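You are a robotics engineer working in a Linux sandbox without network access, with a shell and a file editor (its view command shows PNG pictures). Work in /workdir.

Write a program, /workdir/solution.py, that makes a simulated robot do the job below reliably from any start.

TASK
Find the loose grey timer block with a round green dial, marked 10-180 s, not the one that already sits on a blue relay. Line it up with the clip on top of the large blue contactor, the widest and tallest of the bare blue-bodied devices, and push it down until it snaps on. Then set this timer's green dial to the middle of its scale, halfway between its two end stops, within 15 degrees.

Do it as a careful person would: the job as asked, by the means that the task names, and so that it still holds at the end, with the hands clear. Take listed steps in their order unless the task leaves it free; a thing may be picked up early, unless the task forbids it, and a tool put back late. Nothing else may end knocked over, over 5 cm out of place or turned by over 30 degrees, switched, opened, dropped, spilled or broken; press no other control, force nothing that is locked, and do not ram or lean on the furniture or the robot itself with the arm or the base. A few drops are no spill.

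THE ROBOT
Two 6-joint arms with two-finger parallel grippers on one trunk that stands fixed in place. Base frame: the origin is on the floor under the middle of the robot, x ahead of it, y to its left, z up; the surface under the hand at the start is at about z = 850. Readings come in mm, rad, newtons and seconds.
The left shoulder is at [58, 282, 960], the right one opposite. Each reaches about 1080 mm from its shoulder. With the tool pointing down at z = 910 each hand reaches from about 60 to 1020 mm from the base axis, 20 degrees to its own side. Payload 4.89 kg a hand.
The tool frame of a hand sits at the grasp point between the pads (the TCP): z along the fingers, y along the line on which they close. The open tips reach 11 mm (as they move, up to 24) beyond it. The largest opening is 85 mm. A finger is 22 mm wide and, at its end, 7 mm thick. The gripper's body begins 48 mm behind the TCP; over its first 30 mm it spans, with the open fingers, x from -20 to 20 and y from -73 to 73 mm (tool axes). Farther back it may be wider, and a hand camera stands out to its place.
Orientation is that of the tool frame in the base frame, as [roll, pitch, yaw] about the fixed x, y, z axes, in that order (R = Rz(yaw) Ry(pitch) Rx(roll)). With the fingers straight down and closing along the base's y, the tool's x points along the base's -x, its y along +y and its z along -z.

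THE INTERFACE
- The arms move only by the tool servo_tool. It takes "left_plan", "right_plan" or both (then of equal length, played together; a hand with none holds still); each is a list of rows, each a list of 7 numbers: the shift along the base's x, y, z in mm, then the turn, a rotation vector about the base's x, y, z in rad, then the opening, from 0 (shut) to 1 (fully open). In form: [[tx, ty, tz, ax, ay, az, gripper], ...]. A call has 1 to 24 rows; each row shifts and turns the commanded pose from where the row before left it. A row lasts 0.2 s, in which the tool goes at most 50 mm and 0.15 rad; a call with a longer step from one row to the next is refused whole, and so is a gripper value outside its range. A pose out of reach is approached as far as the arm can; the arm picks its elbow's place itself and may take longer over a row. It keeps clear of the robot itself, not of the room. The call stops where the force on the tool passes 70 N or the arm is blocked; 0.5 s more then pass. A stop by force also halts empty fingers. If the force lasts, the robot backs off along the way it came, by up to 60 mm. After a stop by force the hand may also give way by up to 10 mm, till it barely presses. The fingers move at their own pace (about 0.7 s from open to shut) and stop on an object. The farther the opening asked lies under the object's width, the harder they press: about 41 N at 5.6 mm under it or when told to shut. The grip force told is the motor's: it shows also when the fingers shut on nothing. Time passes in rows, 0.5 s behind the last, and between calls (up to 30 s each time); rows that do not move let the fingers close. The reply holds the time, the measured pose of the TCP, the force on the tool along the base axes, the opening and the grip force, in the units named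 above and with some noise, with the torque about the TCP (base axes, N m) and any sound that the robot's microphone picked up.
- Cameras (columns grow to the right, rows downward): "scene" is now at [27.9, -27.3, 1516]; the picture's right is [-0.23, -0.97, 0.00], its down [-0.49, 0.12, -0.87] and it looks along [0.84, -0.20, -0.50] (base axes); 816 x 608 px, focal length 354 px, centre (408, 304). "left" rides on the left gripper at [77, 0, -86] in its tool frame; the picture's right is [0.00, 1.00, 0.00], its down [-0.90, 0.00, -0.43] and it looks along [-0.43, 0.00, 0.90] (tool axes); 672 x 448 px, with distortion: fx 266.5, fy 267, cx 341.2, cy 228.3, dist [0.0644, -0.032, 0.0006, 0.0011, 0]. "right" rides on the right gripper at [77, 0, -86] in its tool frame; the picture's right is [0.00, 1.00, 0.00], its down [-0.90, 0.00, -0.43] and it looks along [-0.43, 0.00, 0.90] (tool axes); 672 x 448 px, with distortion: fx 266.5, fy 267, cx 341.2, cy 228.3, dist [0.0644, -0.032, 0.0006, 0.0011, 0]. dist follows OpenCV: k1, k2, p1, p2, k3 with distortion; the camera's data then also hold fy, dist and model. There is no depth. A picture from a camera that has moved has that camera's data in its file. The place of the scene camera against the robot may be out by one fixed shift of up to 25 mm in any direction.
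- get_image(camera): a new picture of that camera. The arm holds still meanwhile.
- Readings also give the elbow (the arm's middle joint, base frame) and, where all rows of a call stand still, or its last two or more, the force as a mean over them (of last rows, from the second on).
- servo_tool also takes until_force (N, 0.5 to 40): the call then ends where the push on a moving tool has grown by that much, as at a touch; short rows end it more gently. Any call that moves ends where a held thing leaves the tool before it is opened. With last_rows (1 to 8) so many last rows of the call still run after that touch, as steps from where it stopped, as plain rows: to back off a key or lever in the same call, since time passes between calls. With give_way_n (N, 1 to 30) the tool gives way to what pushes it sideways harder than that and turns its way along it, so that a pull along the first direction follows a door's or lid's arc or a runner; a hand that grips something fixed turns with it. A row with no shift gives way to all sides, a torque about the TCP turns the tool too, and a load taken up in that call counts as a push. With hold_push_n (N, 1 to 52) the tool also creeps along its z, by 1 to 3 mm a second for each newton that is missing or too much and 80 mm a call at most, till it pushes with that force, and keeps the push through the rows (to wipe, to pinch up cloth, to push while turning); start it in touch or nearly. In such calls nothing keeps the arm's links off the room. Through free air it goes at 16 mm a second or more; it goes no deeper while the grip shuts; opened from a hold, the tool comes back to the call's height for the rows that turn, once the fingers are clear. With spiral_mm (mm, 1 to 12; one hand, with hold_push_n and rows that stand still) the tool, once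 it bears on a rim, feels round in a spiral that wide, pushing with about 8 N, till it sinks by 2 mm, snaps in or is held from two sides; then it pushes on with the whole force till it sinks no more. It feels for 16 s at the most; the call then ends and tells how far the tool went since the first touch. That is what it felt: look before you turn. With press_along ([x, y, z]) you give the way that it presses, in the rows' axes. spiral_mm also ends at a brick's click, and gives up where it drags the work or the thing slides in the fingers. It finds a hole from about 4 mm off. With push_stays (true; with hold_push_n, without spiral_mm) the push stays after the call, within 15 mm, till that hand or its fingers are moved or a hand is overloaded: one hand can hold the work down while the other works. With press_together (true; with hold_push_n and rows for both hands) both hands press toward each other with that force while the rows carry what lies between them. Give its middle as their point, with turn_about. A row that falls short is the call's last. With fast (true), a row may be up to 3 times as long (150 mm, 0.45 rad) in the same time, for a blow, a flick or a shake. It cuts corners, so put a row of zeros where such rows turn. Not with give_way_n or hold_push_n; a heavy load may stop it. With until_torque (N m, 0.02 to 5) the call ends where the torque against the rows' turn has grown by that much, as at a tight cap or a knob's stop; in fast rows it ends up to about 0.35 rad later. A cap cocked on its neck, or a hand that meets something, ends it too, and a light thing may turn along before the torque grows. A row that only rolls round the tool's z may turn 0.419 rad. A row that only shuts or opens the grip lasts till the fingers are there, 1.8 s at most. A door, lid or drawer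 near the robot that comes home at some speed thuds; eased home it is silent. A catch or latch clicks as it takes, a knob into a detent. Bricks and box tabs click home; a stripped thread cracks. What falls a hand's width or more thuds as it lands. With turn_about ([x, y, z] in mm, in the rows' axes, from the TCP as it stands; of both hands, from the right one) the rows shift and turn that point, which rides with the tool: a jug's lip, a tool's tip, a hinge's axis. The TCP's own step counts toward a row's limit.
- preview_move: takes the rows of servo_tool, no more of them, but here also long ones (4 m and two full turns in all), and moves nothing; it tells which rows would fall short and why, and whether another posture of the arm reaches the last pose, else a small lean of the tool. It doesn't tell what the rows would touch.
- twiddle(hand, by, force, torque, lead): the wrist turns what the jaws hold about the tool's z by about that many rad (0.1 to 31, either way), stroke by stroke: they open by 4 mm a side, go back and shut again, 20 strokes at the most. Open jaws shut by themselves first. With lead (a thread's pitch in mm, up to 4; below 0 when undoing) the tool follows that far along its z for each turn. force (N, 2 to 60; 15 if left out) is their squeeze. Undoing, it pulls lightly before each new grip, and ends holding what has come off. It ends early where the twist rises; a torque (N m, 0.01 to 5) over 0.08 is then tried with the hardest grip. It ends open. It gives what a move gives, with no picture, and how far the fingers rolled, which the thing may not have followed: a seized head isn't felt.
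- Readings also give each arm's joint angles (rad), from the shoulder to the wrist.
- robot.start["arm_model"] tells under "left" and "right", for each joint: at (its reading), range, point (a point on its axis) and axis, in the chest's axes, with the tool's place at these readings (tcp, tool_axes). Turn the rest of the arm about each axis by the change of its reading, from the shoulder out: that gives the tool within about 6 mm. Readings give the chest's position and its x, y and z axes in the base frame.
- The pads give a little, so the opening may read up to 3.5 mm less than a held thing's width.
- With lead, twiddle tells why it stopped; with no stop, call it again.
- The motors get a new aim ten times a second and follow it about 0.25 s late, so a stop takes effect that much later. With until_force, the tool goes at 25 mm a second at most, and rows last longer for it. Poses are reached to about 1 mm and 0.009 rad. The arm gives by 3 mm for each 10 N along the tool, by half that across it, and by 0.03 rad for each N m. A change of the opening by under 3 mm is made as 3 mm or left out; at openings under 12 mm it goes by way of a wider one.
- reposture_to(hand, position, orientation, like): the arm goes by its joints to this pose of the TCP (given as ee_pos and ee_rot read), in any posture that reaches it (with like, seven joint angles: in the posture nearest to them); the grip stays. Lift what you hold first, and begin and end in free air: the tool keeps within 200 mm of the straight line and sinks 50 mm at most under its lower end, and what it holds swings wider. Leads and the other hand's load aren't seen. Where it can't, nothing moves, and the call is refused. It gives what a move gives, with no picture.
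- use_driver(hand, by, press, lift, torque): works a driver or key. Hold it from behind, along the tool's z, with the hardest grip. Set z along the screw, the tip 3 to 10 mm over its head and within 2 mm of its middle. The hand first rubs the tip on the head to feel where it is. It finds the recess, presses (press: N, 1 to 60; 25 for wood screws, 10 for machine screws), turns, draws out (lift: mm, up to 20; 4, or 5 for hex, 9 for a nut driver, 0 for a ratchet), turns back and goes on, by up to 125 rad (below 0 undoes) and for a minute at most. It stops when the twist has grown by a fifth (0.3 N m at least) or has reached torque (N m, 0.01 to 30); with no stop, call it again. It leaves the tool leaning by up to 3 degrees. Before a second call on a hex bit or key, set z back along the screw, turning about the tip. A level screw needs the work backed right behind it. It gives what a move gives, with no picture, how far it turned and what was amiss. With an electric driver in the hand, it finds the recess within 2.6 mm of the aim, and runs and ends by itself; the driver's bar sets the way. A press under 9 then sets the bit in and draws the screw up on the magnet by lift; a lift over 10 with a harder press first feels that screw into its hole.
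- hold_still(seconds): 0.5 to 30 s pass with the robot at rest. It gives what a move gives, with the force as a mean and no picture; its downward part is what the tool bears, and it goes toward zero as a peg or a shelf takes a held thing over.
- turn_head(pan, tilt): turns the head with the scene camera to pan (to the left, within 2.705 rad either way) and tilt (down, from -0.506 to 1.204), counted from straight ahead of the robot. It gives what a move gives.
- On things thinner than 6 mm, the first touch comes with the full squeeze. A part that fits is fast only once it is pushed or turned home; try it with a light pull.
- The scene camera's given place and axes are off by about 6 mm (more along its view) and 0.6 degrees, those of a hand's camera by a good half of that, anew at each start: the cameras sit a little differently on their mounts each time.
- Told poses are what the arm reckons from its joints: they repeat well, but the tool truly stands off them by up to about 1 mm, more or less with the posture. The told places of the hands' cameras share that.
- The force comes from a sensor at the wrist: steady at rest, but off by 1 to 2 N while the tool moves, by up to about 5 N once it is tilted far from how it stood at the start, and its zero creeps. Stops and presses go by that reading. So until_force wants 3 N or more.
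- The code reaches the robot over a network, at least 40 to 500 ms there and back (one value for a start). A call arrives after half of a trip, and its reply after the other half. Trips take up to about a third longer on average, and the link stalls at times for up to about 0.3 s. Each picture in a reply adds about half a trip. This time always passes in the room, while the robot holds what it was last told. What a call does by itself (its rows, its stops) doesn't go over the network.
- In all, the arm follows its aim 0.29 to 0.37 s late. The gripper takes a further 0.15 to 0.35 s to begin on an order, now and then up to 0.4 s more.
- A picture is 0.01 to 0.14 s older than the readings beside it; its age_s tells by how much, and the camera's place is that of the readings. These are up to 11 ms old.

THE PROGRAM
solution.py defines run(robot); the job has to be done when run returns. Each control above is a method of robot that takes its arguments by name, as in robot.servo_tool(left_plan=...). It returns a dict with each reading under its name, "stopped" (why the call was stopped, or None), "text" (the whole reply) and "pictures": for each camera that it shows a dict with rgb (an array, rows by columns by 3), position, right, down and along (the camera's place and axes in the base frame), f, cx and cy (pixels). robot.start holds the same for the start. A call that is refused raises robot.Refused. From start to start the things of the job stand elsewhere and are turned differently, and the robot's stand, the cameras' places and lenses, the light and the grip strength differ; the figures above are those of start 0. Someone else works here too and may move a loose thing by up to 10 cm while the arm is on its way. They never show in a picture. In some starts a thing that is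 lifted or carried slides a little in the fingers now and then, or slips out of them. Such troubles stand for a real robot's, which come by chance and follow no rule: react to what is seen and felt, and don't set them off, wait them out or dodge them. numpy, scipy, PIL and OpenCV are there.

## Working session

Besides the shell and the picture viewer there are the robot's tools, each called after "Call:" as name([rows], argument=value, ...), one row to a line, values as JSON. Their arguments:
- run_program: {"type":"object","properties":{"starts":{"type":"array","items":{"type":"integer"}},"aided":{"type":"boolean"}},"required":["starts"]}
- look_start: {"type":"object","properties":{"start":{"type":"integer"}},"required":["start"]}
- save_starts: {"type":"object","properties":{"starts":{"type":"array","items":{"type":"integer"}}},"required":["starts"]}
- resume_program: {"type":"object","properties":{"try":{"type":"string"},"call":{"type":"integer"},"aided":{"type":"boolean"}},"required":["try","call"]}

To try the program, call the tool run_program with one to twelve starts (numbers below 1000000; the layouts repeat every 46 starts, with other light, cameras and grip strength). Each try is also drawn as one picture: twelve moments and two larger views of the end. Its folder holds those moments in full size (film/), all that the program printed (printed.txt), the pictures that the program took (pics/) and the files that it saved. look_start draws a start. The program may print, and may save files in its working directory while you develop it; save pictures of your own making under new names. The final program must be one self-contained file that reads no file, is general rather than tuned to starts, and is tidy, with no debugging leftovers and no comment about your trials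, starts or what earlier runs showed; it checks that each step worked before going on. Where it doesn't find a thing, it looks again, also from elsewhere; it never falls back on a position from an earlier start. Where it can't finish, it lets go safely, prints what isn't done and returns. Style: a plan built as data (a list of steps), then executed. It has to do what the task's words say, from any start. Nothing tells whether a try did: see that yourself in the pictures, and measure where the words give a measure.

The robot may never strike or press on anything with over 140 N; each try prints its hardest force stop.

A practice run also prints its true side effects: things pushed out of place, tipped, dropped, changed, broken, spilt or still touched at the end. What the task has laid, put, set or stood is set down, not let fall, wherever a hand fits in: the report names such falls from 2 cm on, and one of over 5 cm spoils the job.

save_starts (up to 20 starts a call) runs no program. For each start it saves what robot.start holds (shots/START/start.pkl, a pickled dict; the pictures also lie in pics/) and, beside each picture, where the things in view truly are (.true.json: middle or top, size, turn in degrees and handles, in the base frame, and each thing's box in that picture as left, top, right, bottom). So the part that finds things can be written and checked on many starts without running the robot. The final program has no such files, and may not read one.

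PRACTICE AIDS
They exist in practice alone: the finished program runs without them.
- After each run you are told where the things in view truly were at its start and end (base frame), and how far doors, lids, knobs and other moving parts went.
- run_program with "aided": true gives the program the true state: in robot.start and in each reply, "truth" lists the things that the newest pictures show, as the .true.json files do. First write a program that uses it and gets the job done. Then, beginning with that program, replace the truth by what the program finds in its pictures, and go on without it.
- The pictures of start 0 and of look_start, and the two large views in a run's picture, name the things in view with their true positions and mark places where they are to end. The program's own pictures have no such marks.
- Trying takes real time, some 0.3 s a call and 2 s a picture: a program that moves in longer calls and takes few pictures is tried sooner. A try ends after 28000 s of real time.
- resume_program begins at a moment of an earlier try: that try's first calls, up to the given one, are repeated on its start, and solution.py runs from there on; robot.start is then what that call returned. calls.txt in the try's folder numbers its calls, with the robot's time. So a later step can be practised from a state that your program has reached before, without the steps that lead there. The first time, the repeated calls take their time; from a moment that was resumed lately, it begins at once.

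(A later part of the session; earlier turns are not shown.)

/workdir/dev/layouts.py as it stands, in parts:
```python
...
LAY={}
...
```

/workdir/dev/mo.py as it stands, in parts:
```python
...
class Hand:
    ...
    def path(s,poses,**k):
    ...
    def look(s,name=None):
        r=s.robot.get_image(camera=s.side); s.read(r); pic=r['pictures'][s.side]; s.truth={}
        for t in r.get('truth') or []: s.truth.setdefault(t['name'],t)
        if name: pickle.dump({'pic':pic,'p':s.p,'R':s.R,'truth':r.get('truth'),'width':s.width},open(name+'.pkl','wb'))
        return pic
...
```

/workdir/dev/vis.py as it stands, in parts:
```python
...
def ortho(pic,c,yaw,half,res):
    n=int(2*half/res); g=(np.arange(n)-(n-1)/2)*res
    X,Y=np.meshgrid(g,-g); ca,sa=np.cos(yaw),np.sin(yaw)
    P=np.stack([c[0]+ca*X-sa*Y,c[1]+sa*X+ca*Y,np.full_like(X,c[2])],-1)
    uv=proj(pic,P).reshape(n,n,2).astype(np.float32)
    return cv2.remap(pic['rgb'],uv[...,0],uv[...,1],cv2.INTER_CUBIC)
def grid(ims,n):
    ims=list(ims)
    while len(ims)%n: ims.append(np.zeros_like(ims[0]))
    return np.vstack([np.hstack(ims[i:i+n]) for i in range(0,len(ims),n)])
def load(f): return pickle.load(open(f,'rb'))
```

```bash
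cd /workdir; cat dev/e5.py; echo ------; cat dev/vis.py; echo ------; cat dev/layouts.py; echo -----; cat dev/ba0.py
```

```text
def run(robot):
    L=Hand(robot,'left'); H=Hand(robot,'right')
    S={t['name']:t for t in robot.start['truth']}
    print('start',S[DIAL]['centre'],S['large contactor']['centre'],S['large contactor']['yaw'])
    L.move(pose_of([480,380,1150],math.pi,0))
    H.fly(pose_of([780,-110,1120],rad(-15),rad(35))); H.look('s0'); tell(H,'s0'); S.update(H.truth)
    H.fly(pose_of([780,10,1120],rad(-15),rad(35))); H.look('s1'); tell(H,'s1'); S.update(H.truth)
    T=np.array(S[DIAL]['centre']); C=np.array(S['large contactor']['centre'])+[0,0,44]
    for i,(yaw,tilt,d) in enumerate([(-5,55,170),(45,50,170)]):
        q=view(C,rad(yaw),rad(tilt),d)
        while not reachable('right',wind('right',q)): q[:3]-=5*level(rad(20))
        H.fly(q); H.look('c%d'%i); tell(H,'c%d'%i); S.update(H.truth)
    for i,(yaw,tilt,d) in enumerate([(75,35,210),(-30,35,210),(0,30,190)]):
        q=view(np.array(S[DIAL]['centre']),rad(yaw),rad(tilt),d)
        H.fly(q); H.look('t%d'%i); tell(H,'t%d'%i); S.update(H.truth)
    for name,yaw,z,op in(('X',0,890,62),('Y',90,902,66)):
        T=np.array(S[DIAL]['centre']); 
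        g=wind('right',pose_of([T[0],T[1],z],rad(yaw),rad(30))); 
        if name=='X': g[:3]-=1.5*level(g[3])
        else: g[:3]-=3*level(g[3])
        H.grip=op/85; H.fly(g+[0,0,110,0,0]); H.move(g+[0,0,40,0,0]); H.look(name+'pre'); tell(H,name+'pre')
        if np.abs(np.array(H.truth[DIAL]['centre'])-T).max()>2: print('moved'); return
        if H.move(g,step=5,until_force=5): H.show('blocked'); H.shift([0,0,110]); continue
        H.jaws(0); H.look(name+'g'); tell(H,name+'grasp')
        H.shift([0,0,105],step=25); H.look(name+'l'); tell(H,name+'lift')
        H.shift([-60,-40,0],step=25); H.look(); tell(H,name+'carry')
        H.shift([60,40,0],step=25); H.look(name+'c'); tell(H,name+'carry')
        if H.width<30: print('LOST'); H.jaws(85); H.shift([0,0,40]); H.look('lost'); tell(H,'lost'); return
        H.shift([0,0,-85],step=25); H.shift([0,0,-30],step=3,until_force=4); H.show('down'); H.jaws(op); H.shift([0,0,110]); H.look(); tell(H,name+'end'); S.update(H.truth)
------
import numpy as np, cv2, pickle
def cam(pic):
    R=np.array([pic['right'],pic['down'],pic['along']],float)
    K=np.array([[pic['f'],0,pic['cx']],[0,pic.get('fy',pic['f']),pic['cy']],[0,0,1]])
    return R,np.array(pic['position'],float),K,np.array(pic.get('dist',np.zeros(5)),float)
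def proj(pic,P):
    R,c,K,d=cam(pic); q=(np.asarray(P,float).reshape(-1,3)-c)@R.T
    x=q[:,0]/q[:,2]; y=q[:,1]/q[:,2]; r2=x*x+y*y
    k=1+d[0]*r2+d[1]*r2*r2+d[4]*r2**3
    xd=x*k+2*d[2]*x*y+d[3]*(r2+2*x*x); yd=y*k+d[2]*(r2+2*y*y)+2*d[3]*x*y
    return np.stack([K[0,0]*xd+K[0,2],K[1,1]*yd+K[1,2]],-1)
def crop(pic,P,h=80,s=4):
    u,v=proj(pic,P)[0].astype(int)
    im=cv2.copyMakeBorder(pic['rgb'],h*3,h*3,h*3,h*3,cv2.BORDER_CONSTANT)[v+2*h:v+4*h,u+2*h:u+4*h,::-1]
    return cv2.resize(im,None,fx=s,fy=s,interpolation=cv2.INTER_CUBIC)
def ortho(pic,c,yaw,half,res):
    n=int(2*half/res); g=(np.arange(n)-(n-1)/2)*res
    X,Y=np.meshgrid(g,-g); ca,sa=np.cos(yaw),np.sin(yaw)
    P=np.stack([c[0]+ca*X-sa*Y,c[1]+sa*X+ca*Y,np.full_like(X,c[2])],-1)
    uv=proj(pic,P).reshape(n,n,2).astype(np.float32)
    return cv2.remap(pic['rgb'],uv[...,0],uv[...,1],cv2.INTER_CUBIC)
def grid(ims,n):
    ims=list(ims)
    while len(ims)%n: ims.append(np.zeros_like(ims[0]))
    return np.vstack([np.hstack(ims[i:i+n]) for i in range(0,len(ims),n)])
def load(f): return pickle.load(open(f,'rb'))
------
import json
LAY={}
for s in range(46):
    T={}
    for c in ('scene','left','right'):
        for t in json.load(open(f'/workdir/shots/{s}/pics/000_{c}.true.json'))['things']: T.setdefault(t['name'],t)
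    LAY[s]=(T['large contactor']['centre'],T['large contactor']['yaw'],T['10-180 s delay dial']['centre'])
-----
import sys; sys.path.insert(0,'/workdir/dev')
from vis import *
import math
from scipy.optimize import least_squares
from scipy.spatial.transform import Rotation as Rot
def rz(a): return Rot.from_rotvec([0,0,a]).as_matrix()
def ring(res,r0,r1,r2):
    n=int(r2/res); g=np.arange(-n,n+1)*res; X,Y=np.meshgrid(g,g); r=np.hypot(X,Y)
    s=lambda x:1/(1+np.exp(-x/0.18))
    dark=s(r-r0)*s(r1-r); out=s(r-r1)*s(r2-r); inn=s(r0-r)*s(r-r0*0.6)
    return (0.7*out/out.sum()+0.3*inn/inn.sum()-dark/dark.sum()).astype(np.float32)
def screw(pic,P,rad,search):
    res=0.2; half=rad*1.4+search
    im=ortho(pic,P,0,half,res).astype(np.float32).mean(2); n=im.shape[0]
    k=ring(res,rad*0.72,rad,rad*1.35)
    sc=cv2.matchTemplate(np.log(im+20),k,cv2.TM_CCORR); j,i=np.unravel_index(sc.argmax(),sc.shape)
    if not(0<j<sc.shape[0]-1 and 0<i<sc.shape[1]-1): return None,0
    f=lambda a,b,c:0.5*(a-c)/(a-2*b+c)
    x=i+f(*sc[j,i-1:i+2])+(k.shape[0]-1)/2-(n-1)/2; y=j+f(*sc[j-1:j+2,i])+(k.shape[0]-1)/2-(n-1)/2
    return proj(pic,np.array(P)+[x*res,-y*res,0])[0],sc.max()
def corr(pic,x):
    R,c,K,d=cam(pic); R2=Rot.from_rotvec(x[3:6]).as_matrix()@R
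    p=dict(pic); p['right'],p['down'],p['along']=R2; p['position']=c+R.T@x[:3]; p['f']=pic['f']*(1+x[6]); p['fy']=pic['fy']*(1+x[6]); return p
def solve(pics,P0,rad,freef=False):
    x=np.zeros(7); P=np.array(P0,float)
    for search,thr in((5,0.25),(3,0.3),(1.5,0.3),(1.0,0.3)):
        obs=[]
        for a,pic in enumerate(pics):
            cp=corr(pic,x)
            for b in range(len(P)):
                uv,s=screw(cp,P[b],rad[b],search)
                if s>thr: obs.append((a,b,uv))
        def res(z):
            cps=[corr(p,z[:7]) for p in pics]; Q=z[7:].reshape(-1,3)
            return np.concatenate([(proj(cps[a],Q[b])[0]-uv)/0.3 for a,b,uv in obs]+[z[:3]/4,z[3:6]/0.008,[z[6]/(0.1 if freef else 1e-5)],(Q-P0).ravel()/10])
        r=least_squares(res,np.r_[x,P.ravel()],loss='soft_l1'); x=r.x[:7]; P=r.x[7:].reshape(-1,3)
        e=r.fun[:2*len(obs)]*0.3
    print(len(obs),'rms',np.sqrt((e**2).mean()).round(2),'med',np.median(abs(e)).round(2),'he',x.round(4))
    return x,P
if __name__=='__main__':
    T=np.array([[sx*16.6,sy*15.8,49.5] for sx in(-1,1) for sy in(-1,1)])
    for ff in(False,True):
        pics=[load('/workdir/runs/005_start1/t%d.pkl'%i)['pic'] for i in range(10)]
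        x,P=solve(pics,T@rz(-math.pi/2).T+[780,-70,850],[3.0]*4,ff); print(((P-[780,-70,850])@rz(-math.pi/2)).round(2))
        C=np.array([[x,sy*25.3,88] for x in(-20,-5.5,9) for sy in(-1,1)]+[[22,sy*20.3,88] for sy in(-1,1)])
        pics=[load('/workdir/runs/006_start45/c%d.pkl'%i)['pic'] for i in range(7)]
        Y=math.radians(-37); O=np.array([749.7,-35,850])
        x,P=solve(pics,C@rz(Y).T+O,[3.7]*6+[2.8]*2,ff); print(((P-O)@rz(Y)).round(2))
```

```bash
cd /workdir; sed -i 's/r=s.robot.get_image(camera=s.side); s.read(r); pic=/r=s.robot.get_image(camera=s.side); pic=/' dev/mo.py; cat dev/mo.py dev/e5.py > solution.py; grep -n "get_image" solution.py
```

```text
58:        r=s.robot.get_image(camera=s.side); pic=r['pictures'][s.side]; s.truth={}
```

Call:
run_program(starts=[0], aided=true)

```text
start 0: the program ran to its end; ended at 114 s after 58 calls; force stops 0; side effects: none; picture: runs/012_start0/film.png
truly, at the start (base frame, mm): large contactor middle [978.0, -62.0, 896.0], turned -8.0 degrees; 10-180 s delay dial middle [830.0, -70.0, 903.0], turned to -90.0 degrees (shut -135.0, open 135.0); level timer mode dial middle [749.0, 188.0, 915.0], turned to -0.0 degrees (shut -135.0, open 135.0); level timer range dial middle [762.0, 189.0, 915.0], turned to -0.0 degrees (shut -135.0, open 135.0); contact block plunger middle [748.0, 333.0, 887.0], slid to -0.0 (shut 0.0, open 3.0); level timer time dial middle [775.0, 189.0, 917.0], turned to -0.0 degrees (shut -135.0, open 135.0); float switch middle [760.0, 243.0, 871.0], turned -112.0 degrees; auxiliary contact block middle [748.0, 346.0, 869.0], turned -91.0 degrees; label flap middle [813.0, 307.0, 912.0], turned to -0.0 degrees (shut 0.0, open 100.0); float middle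 [755.0, 246.0, 865.0], slid to 5.0 (shut 0.0, open 8.0); float switch lead middle [794.0, 215.0, 899.0]; contact block plunger middle [749.0, 386.0, 887.0], slid to -0.0 (shut 0.0, open 3.0); contact block catch middle [728.0, 347.0, 858.0], turned to -0.0 degrees (shut 0.0, open 16.0); level timer middle [765.0, 186.0, 882.0], turned -88.0 degrees; phase monitor middle [773.0, 163.0, 890.0], turned -90.0 degrees; auxiliary contact block middle [749.0, 399.0, 869.0], turned -90.0 degrees
truly, at the end (base frame, mm): large contactor middle [978.0, -62.0, 896.0], turned -8.0 degrees; 10-180 s delay dial middle [830.0, -70.0, 903.0], turned to -90.0 degrees (shut -135.0, open 135.0); pneumatic timer middle [830.0, -70.0, 875.0], turned -90.0 degrees; timer release catch middle [809.0, -70.0, 869.0], turned to -0.0 degrees (shut 0.0, open 16.0); starter start button middle [820.0, 70.0, 926.0], slid to 0.0 (shut 0.0, open 4.0); contact carrier middle [978.0, -60.0, 938.0], slid to -0.0 (shut 0.0, open 4.0); starter stop button middle [819.0, 86.0, 922.0], slid to 4.0 (shut 0.0, open 4.0); current dial middle [819.0, 100.0, 926.0], turned to 0.0 degrees (shut -135.0, open 135.0); motor starter middle [819.0, 84.0, 887.0], turned -89.0 degrees; terminal screwdriver middle [815.0, -215.0, 865.0], turned -2.0 degrees; time relay range dial middle [787.0, 124.0, 931.0], turned to 0.0 degrees (shut -135.0, open 135.0); time relay time dial middle [778.0, 124.0, 931.0], turned to 0.0 degrees (shut -135.0, open 135.0); push-button contact block middle [748.0, 71.0, 863.0], turned -87.0 degrees; time relay middle [774.0, 119.0, 890.0], turned -90.0 degrees; time relay range dial middle [786.0, 147.0, 931.0], turned to 0.0 degrees (shut -135.0, open 135.0); time relay time dial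 middle [778.0, 147.0, 931.0], turned to 0.0 degrees (shut -135.0, open 135.0)
truly, parts that move: 10-180 s delay dial turns from -135 (shut) to 135 (open) degrees: -90 at the start, -90 to -90 on the way, -90 at the end; level timer mode dial turns from -135 (shut) to 135 (open) degrees: -0 at the start, -0 to -0 on the way, -0 at the end; level timer range dial turns from -135 (shut) to 135 (open) degrees: -0 at the start, -0 to -0 on the way, -0 at the end; contact block plunger slides from 0 (shut) to 3 (open) mm: -0 at the start, -0 to -0 on the way, -0 at the end; level timer time dial turns from -135 (shut) to 135 (open) degrees: -0 at the start, -0 to -0 on the way, -0 at the end; label flap turns from 0 (shut) to 100 (open) degrees: -0 at the start, -0 to -0 on the way, -0 at the end; float slides from 0 (shut) to 8 (open) mm: 5 at the start, 5 to 5 on the way, 5 at the end; contact block catch turns from 0 (shut) to 16 (open) degrees: -0 at the start, -0 to -0 on the way, -0 at the end
0] y-90.0 t0 large [978.0, -62.0, 896.0] y-8.0 t0 catch -0.0
t1 t=46.4 w=85.0 dial [830.0, -70.0, 903.0] -90.0 rel [ 75.1 -42.2 -82.8] pneum [830.0, -70.0, 875.0] y-90.0 t0 large [978.0, -62.0, 896.0] y-8.0 t0 catch -0.0
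t2 t=49.1 w=85.0 dial [830.0, -70.0, 903.0] -90.0 rel [ 74.4   0.9 -70.9] pneum [830.0, -70.0, 875.0] y-90.0 t0 large [978.0, -62.0, 896.0] y-8.0 t0 catch -0.0
Xpre t=53.4 w=62.4 dial [830.0, -70.0, 903.0] -90.0 rel [  2.2   1.  -27.3] pneum [830.0, -70.0, 875.0] y-90.0 t0 large [978.0, -62.0, 896.0] y-8.0 t0 catch -0.0
Xgrasp t=59.2 w=42.9 dial [830.0, -70.0, 903.0] -90.0 rel [ 2.2  0.7 13.2] pneum [830.0, -70.0, 875.0] y-90.0 t0 large [978.0, -62.0, 896.0] y-8.0 t0 catch -0.0
Xlift t=61.9 w=42.9 dial [830.0, -70.0, 1008.0] -90.0 rel [ 1.9  0.9 13.2] pneum [830.0, -70.0, 979.0] y-90.0 t0 large [978.0, -62.0, 896.0] y-8.0 t0 catch -0.0
Xcarry t=64.2 w=42.9 dial [770.0, -110.0, 1008.0] -90.0 rel [ 2.   0.6 13.4] pneum [770.0, -110.0, 980.0] y-90.0 t0 large [978.0, -62.0, 896.0] y-8.0 t0 catch -0.0
Xcarry t=66.6 w=42.9 dial [830.0, -70.0, 1008.0] -90.0 rel [ 1.9  0.4 13.2] pneum [830.0, -70.0, 979.0] y-90.0 t0 large [978.0, -62.0, 896.0] y-8.0 t0 catch -0.0
down t 72.0 p [828.1 -70.4 889.8] F [-0.3  0.7  0.7] M [-0.04 -0.03 -0.04] w 42.9 40.6
Xend t=75.4 w=62.4 dial [830.0, -70.0, 903.0] -90.0 rel [  2.5   0.7 -97.1] pneum [830.0, -70.0, 875.0] y-90.0 t0 large [978.0, -62.0, 896.0] y-8.0 t0 catch -0.0
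Ypre t=91.3 w=66.3 dial [830.0, -70.0, 903.0] -90.0 rel [  0.    3.4 -38.8] pneum [830.0, -70.0, 875.0] y-90.0 t0 large [978.0, -62.0, 896.0] y-8.0 t0 catch -0.0
Ygrasp t=97.2 w=49.9 dial [829.0, -70.0, 903.0] -90.0 rel [-0.8  3.5  0.7] pneum [829.0, -70.0, 875.0] y-90.0 t0 large [978.0, -62.0, 896.0] y-8.0 t0 catch -0.0
Ylift t=99.9 w=49.9 dial [830.0, -70.0, 1008.0] -90.0 rel [0.2 3.5 1.2] pneum [830.0, -70.0, 979.0] y-90.0 t0 large [978.0, -62.0, 896.0] y-8.0 t0 catch -0.0
Ycarry t=102.4 w=49.9 dial [769.0, -110.0, 1007.0] -90.0 rel [-0.5  3.3  0.2] pneum [769.0, -110.0, 979.0] y-90.0 t0 large [978.0, -62.0, 896.0] y-8.0 t0 catch -0.0
Ycarry t=104.7 w=49.9 dial [829.0, -70.0, 1008.0] -90.0 rel [-0.6  3.2  1.2] pneum [829.0, -70.0, 979.0] y-90.0 t0 large [978.0, -62.0, 896.0] y-8.0 t0 catch -0.0
down t 110.0 p [830.  -73.1 902.2] F [0.7 1.4 0.8] M [-0.18  0.1   0.03] w 49.9 40.5
Yend t=113.4 w=65.9 dial [830.0, -70.0, 903.0] -90.0 rel [   0.9    2.9 -109.2] pneum [830.0, -70.0, 875.0] y-90.0 t0 large [978.0, -62.0, 896.0] y-8.0 t0 catch -0.0
```

View /workdir/runs/012_start0/film.png

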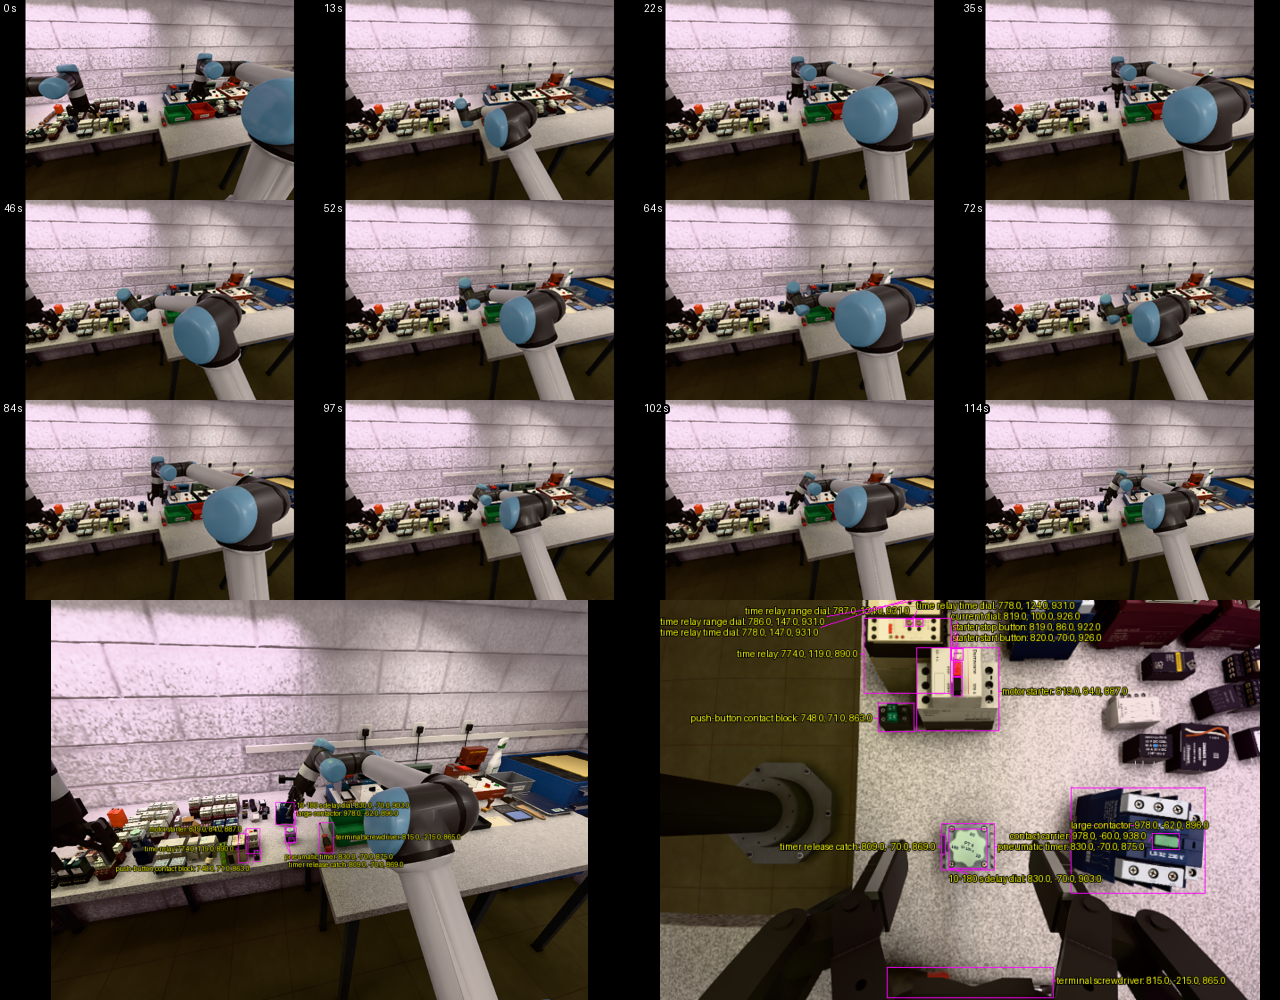

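```bash
cd /workdir; ls runs/012_start0 runs/012_start0/pics; head -c 1500 runs/012_start0/printed.txt
```

```text
runs/012_start0:
Xc.pkl
Xg.pkl
Xl.pkl
Xpre.pkl
Yc.pkl
Yg.pkl
Yl.pkl
Ypre.pkl
c0.pkl
c1.pkl
calls.txt
film
film.png
pics
printed.txt
s0.pkl
s1.pkl
solution.py
t0.pkl
t1.pkl
t2.pkl

runs/012_start0/pics:
000_left.json
000_left.png
000_right.json
000_right.png
000_scene.json
000_scene.png
004_right.json
004_right.png
006_right.json
006_right.png
009_right.json
009_right.png
016_right.json
016_right.png
018_right.json
018_right.png
026_right.json
026_right.png
028_right.json
028_right.png
032_right.json
032_right.png
036_right.json
036_right.png
038_right.json
038_right.png
041_right.json
041_right.png
043_right.json
043_right.png
049_right.json
049_right.png
058_right.json
058_right.png
062_right.json
062_right.png
064_right.json
064_right.png
067_right.json
067_right.png
069_right.json
069_right.png
075_right.json
075_right.png
start [830.0, -70.0, 903.0] [978.0, -62.0, 896.0] -8.0
s0 t=7.8 w=85.0 dial [830.0, -70.0, 903.0] -90.0 rel [  50.4   40.5 -217.3] pneum [830.0, -70.0, 875.0] y-90.0 t0 large [978.0, -62.0, 896.0] y-8.0 t0 catch -0.0
s1 t=10.1 w=85.0 dial [830.0, -70.0, 903.0] -90.0 rel [  50.3  -80.2 -217.6] pneum [830.0, -70.0, 875.0] y-90.0 t0 large [978.0, -62.0, 896.0] y-8.0 t0 catch -0.0
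c0 t=12.9 w=85.0 dial [830.0, -70.0, 903.0] -90.0 rel [-64.9 -14.7 -55.2] pneum [830.0, -70.0, 875.0] y-90.0 t0 large [978.0, -62.0, 896.0] y-8.0 t0 catch -0.0
c1 t=29.6 w=85.0 dial [830.0, -70.0, 903.0] -90.0 rel [-90.5  50.1 -61.4] pneum [830.0, -70.0, 875.0] y-90.0 t0 large [978.0, -62.0, 896.0] y-8.0 t0 catch -0.0
t0 t=32.2 w=85.0 dial [830.0, -70.0, 903.0] -90.0 rel [ 23.   84.1 -82.6] pneum [830.0, -70.0, 875.0] y-90.0 t0 large [978.0, -62.0, 896.0] y-8.0 t0 catch -0.0
t1 t=46.4 w=85.0 dial [830.0, -70.0, 903.0] -90.0 rel [ 75.1 -42.2 -82.8] pneum [830.0, -70.0, 875.0] y-90.0 t0 large [978.0, -62.0, 896.0] y-8.0 t0 catch -0.0
t2 t=49.1 w=85.0 dial [830.0, -70.0, 903.0] -90.0 rel [ 74.4   0.9 -70.9] pneum [830.0, -70.0, 875.0] y-90.0 t0 large [978.0, -62.0, 896.0] y-8.0 t0 catch -0.0
Xpre t=53.4 w=62.4 dial [830.0, -70.0, 903.0] -90.0 rel [  2.2   1.  -27.3] pneum [830.0, -70.0, 875.0] y-90.0 t0 large [978.0, -62.0, 896.0] y-8.0 t0 catch -0.0
Xgrasp t=59.2 w=42.9 dial [830.0, -70.0, 903.0] -90.0 rel [ 2.2  0.7 13.2] pneum [830.0, -70.0, 875.0] y-90.0 t0 large [978.0, -62.0, 896.0] y-8.0 t0 catch -0
```

```bash
cd /workdir; cat > /tmp/v.py <<'E'
import sys; sys.path.insert(0,'/workdir/dev')
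from vis import *
d=sys.argv[1]; names=sys.argv[3:]
ims=[load(f'{d}/{n}.pkl')['pic']['rgb'][...,::-1].copy() for n in names]
cv2.imwrite('/tmp/o.png',grid(ims,int(sys.argv[2])))
E
python3 /tmp/v.py runs/012_start0 2 s0 s1 c0 c1 Xl Yl
```

```text
(no output)
```

View /tmp/o.png

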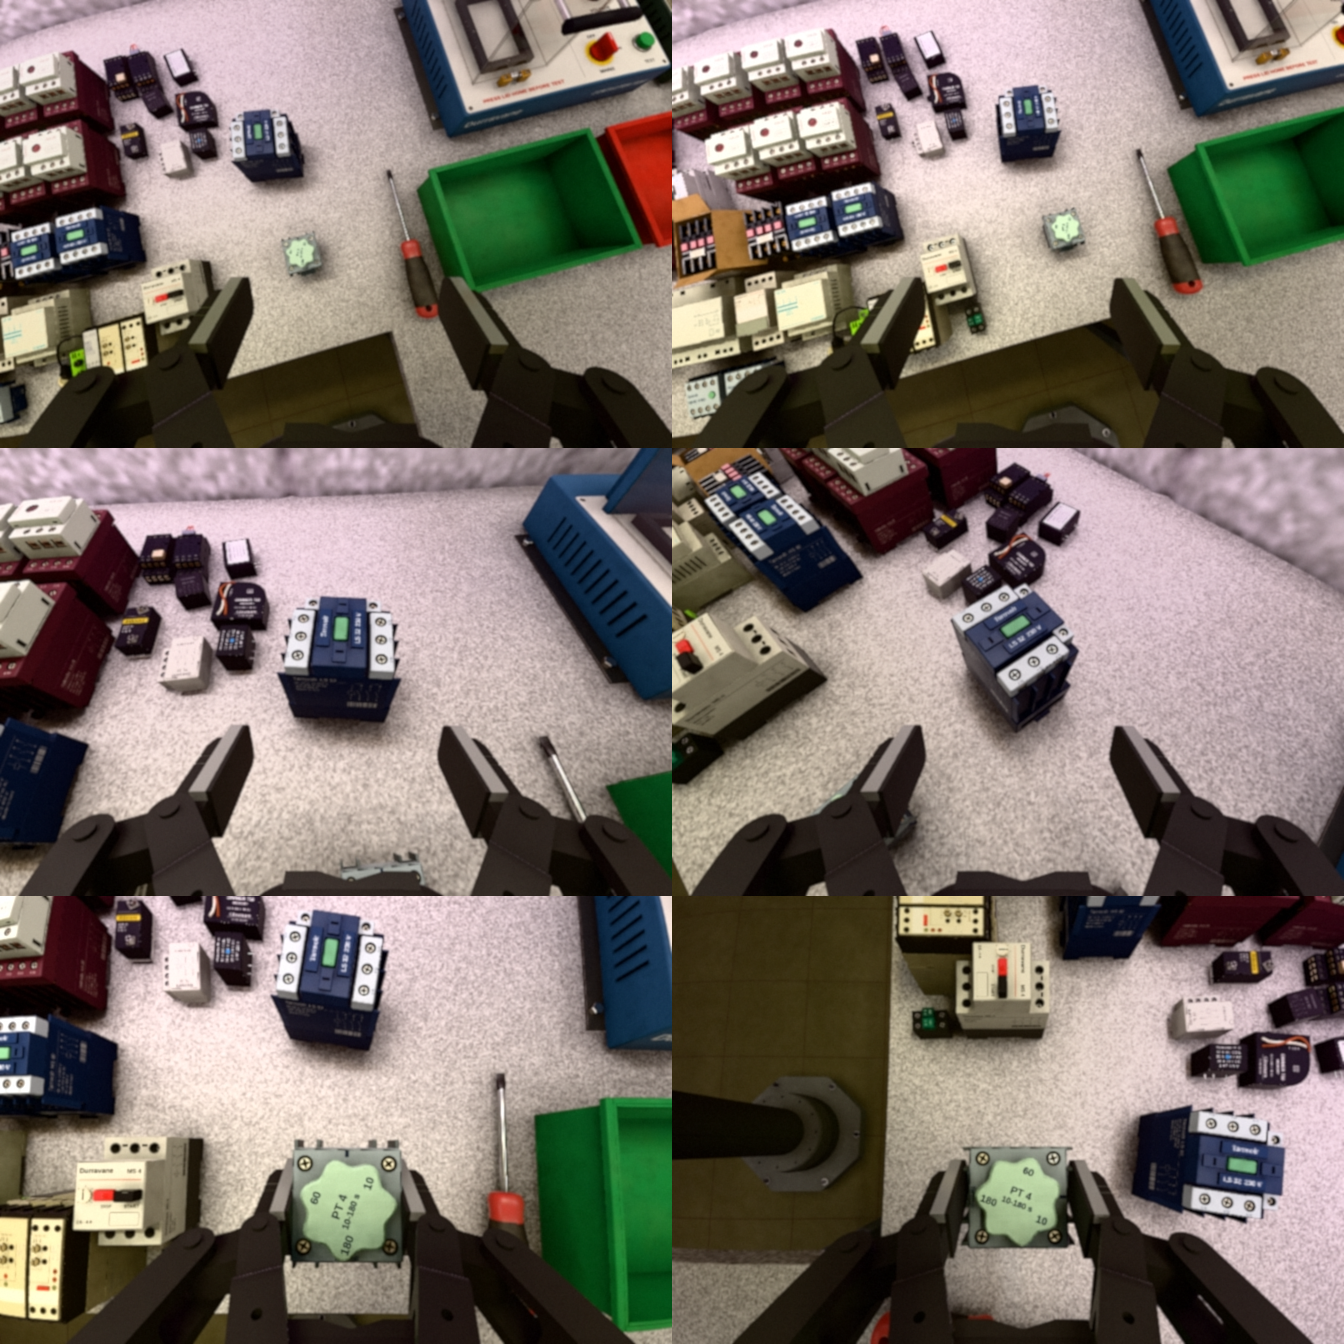

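```bash
cd /workdir; cat > /tmp/h.py <<'E'
import json,sys; sys.path.insert(0,'/workdir/dev')
import numpy as np
from layouts import LAY
A={}
for s in range(46):
    d=np.array(LAY[s][2])
    for c in ('scene','left','right'):
        for t in json.load(open(f'/workdir/shots/{s}/pics/000_{c}.true.json'))['things']:
            if 'size' in t and 'now' not in t:
                p=np.array(t['centre'])-[d[0],d[1],850]
                A.setdefault((t['name'],round(p[0]/25),round(p[1]/25)),(p.round(),t['size']))
for k,v in sorted(A.items(),key=lambda kv:kv[1][0][1]):
    if k[0]!='large contactor': print(k[0],v[0],np.round(v[1]),'top',round(v[0][2]+v[1][2]/2))
E
python3 /tmp/h.py | head -60; python3 -c "
import sys; sys.path.insert(0,'/workdir/dev')
from layouts import LAY
for s in LAY: c,y,d=LAY[s]; print(s,int(d[0]),int(d[1]),'|',int(c[0]-d[0]),int(c[1]-d[1]),int(y),end=' ;  ')
"
```

```text
red box [ -25. -505.   38.] [206. 154.  75.] top 76
green box [ -20. -280.   38.] [206. 154.  75.] top 76
terminal screwdriver [ -15. -145.   15.] [214.  34.  31.] top 30
push-button contact block [-82. 141.  13.] [20. 34. 27.] top 26
motor starter [-11. 154.  37.] [45. 78. 75.] top 74
time relay [-57. 212.  40.] [22. 78. 80.] top 80
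phase monitor [-57. 233.  40.] [18. 78. 79.] top 80
level timer [-65. 256.  32.] [28. 90. 64.] top 64
float switch [-70. 313.  21.] [16. 14. 48.] top 45
bell transformer [ -7. 322.  31.] [53. 82. 62.] top 62
auxiliary contact block [-82. 416.  19.] [44. 49. 38.] top 38
auxiliary contact block [-81. 469.  19.] [44. 49. 38.] top 38
0 830 -70 | 148 8 -8 ;  1 780 -70 | 32 76 77 ;  2 880 -120 | 137 43 85 ;  3 780 -70 | 101 126 -17 ;  4 830 -70 | 91 28 -141 ;  5 880 -120 | 33 73 103 ;  6 780 -20 | 106 104 6 ;  7 880 -70 | 91 96 95 ;  8 830 -20 | 25 79 98 ;  9 830 -20 | 209 -24 -149 ;  10 780 -70 | 261 -7 151 ;  11 780 -70 | 94 6 47 ;  12 780 -20 | 99 49 -11 ;  13 830 -70 | 193 -12 89 ;  14 830 -120 | 105 88 89 ;  15 880 -20 | 136 36 -92 ;  16 880 -70 | 86 -47 3 ;  17 830 -70 | 208 14 162 ;  18 780 -70 | 90 7 -32 ;  19 880 -20 | 157 -52 -97 ;  20 880 -120 | 86 -12 93 ;  21 830 -20 | 92 -55 118 ;  22 830 -20 | 133 13 -31 ;  23 830 -20 | 88 115 81 ;  24 880 -70 | 96 60 -148 ;  25 880 -120 | 139 -39 0 ;  26 830 -120 | 163 16 -91 ;  27 830 -120 | 115 42 -44 ;  28 780 -70 | 103 154 11 ;  29 780 -70 | 81 126 -9 ;  30 780 -70 | 174 -66 25 ;  31 880 -70 | 93 116 -32 ;  32 830 -70 | 184 -36 -47 ;  33 830 -120 | 99 55 14 ;  34 830 -70 | 97 132 -95 ;  35 880 -120 | 195 -44 124 ;  36 780 -20 | 142 -13 61 ;  37 830 -20 | 94 -37 120 ;  38 780 -20 | 134 37 85 ;  39 830 -120 | 138 12 158 ;  40 780 -20 | 254 -24 -53 ;  41 780 -70 | 131 -2 -173 ;  42 780 -70 | 201 -10 -124 ;  43 830 -20 | 202 -12 -101 ;  44 880 -70 | 87 0 -160 ;  45 830 -70 | -94 61 -37 ;  
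```

```bash
cd /workdir; python3 -c "
import cv2
a=cv2.imread('shots/0/pics/000_left.png'); b=cv2.imread('shots/0/pics/000_scene.png')
a=cv2.resize(a,None,fx=1.9,fy=1.9,interpolation=cv2.INTER_CUBIC)
b=cv2.resize(b[220:440,0:426],None,fx=3,fy=3,interpolation=cv2.INTER_CUBIC)
import numpy as np
w=min(a.shape[1],b.shape[1])
cv2.imwrite('/tmp/o.png',np.vstack([a[:620,:w],b[:,:w]]))"
```

```text
(no output)
```

View /tmp/o.png

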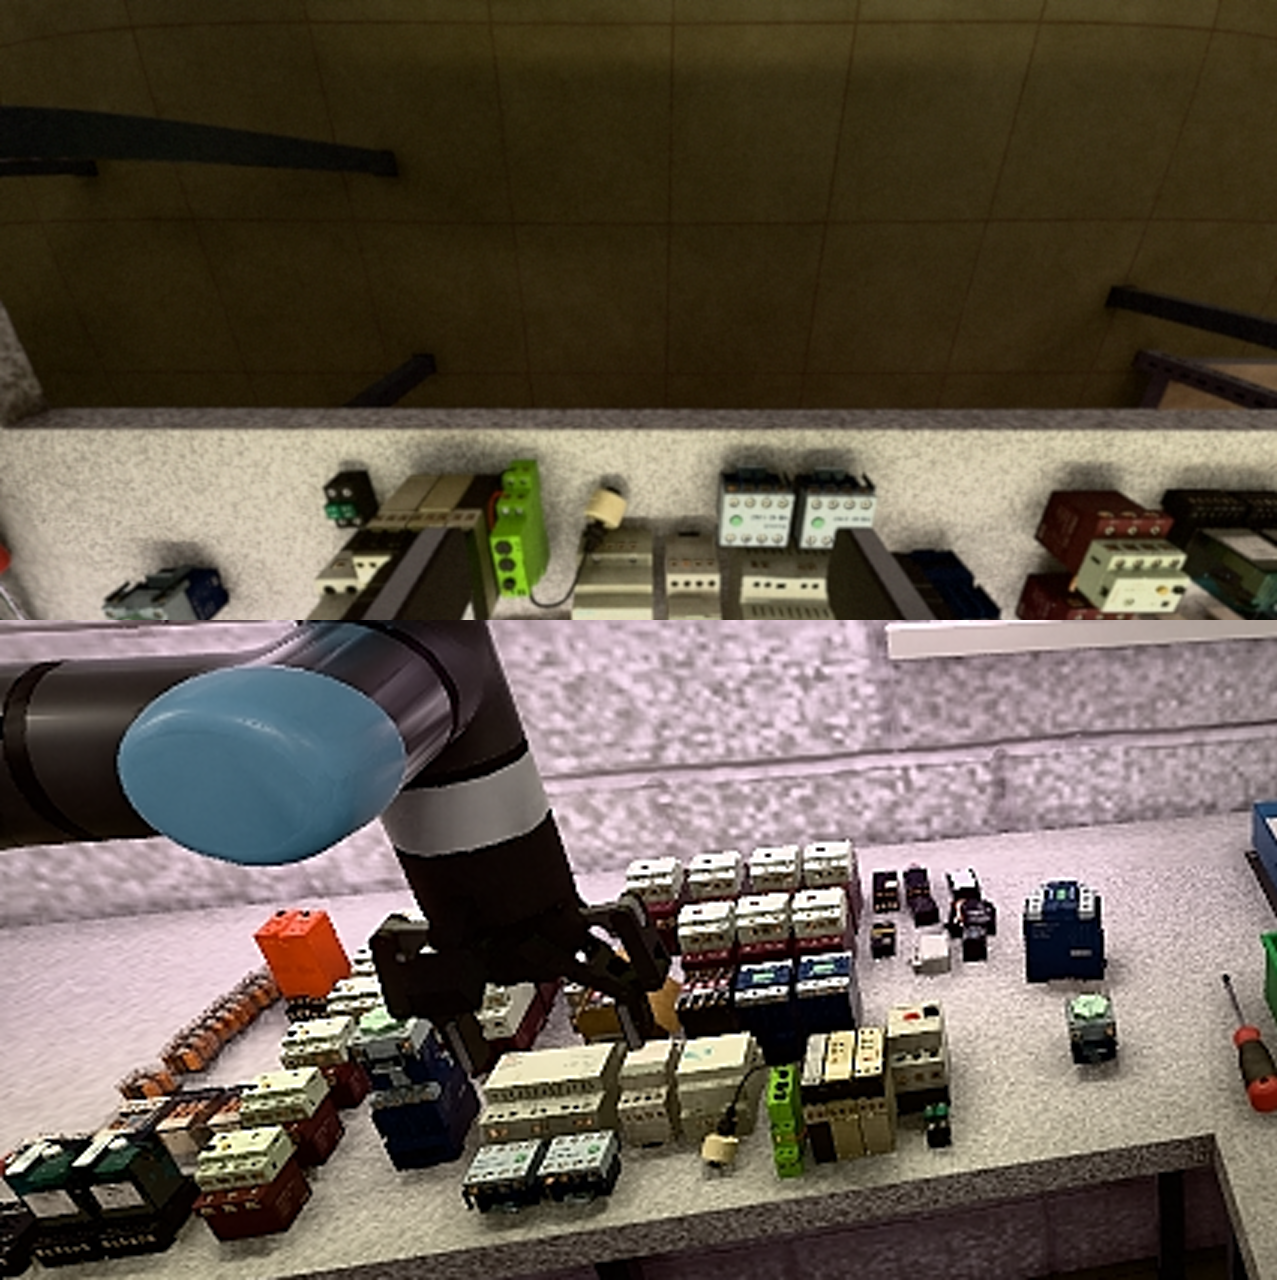

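```bash
cd /workdir; cat > /tmp/v2.py <<'E'
import sys; sys.path.insert(0,'/workdir/dev')
from vis import *
import math
ims=[]
for n in ('Xl','Yl','Xpre'):
    d=load(f'runs/012_start0/{n}.pkl'); T={t['name']:t for t in d['truth']}
    c=np.array(T['10-180 s delay dial']['centre'])+[0,0,-4]
    ims.append(ortho(d['pic'],c,-math.pi/2,36,72/430)[...,::-1])
for n in ('c0','c1','Yl'):
    d=load(f'runs/012_start0/{n}.pkl'); T={t['name']:t for t in d['truth']}
    c=np.array(T['large contactor']['centre'])+[0,0,42]
    ims.append(ortho(d['pic'],c,math.radians(-8),48,96/430)[...,::-1])
h=min(i.shape[0] for i in ims)
cv2.imwrite('/tmp/o.png',grid([i[:h,:h] for i in ims],3))
E
python3 /tmp/v2.py
```

```text
(no output)
```

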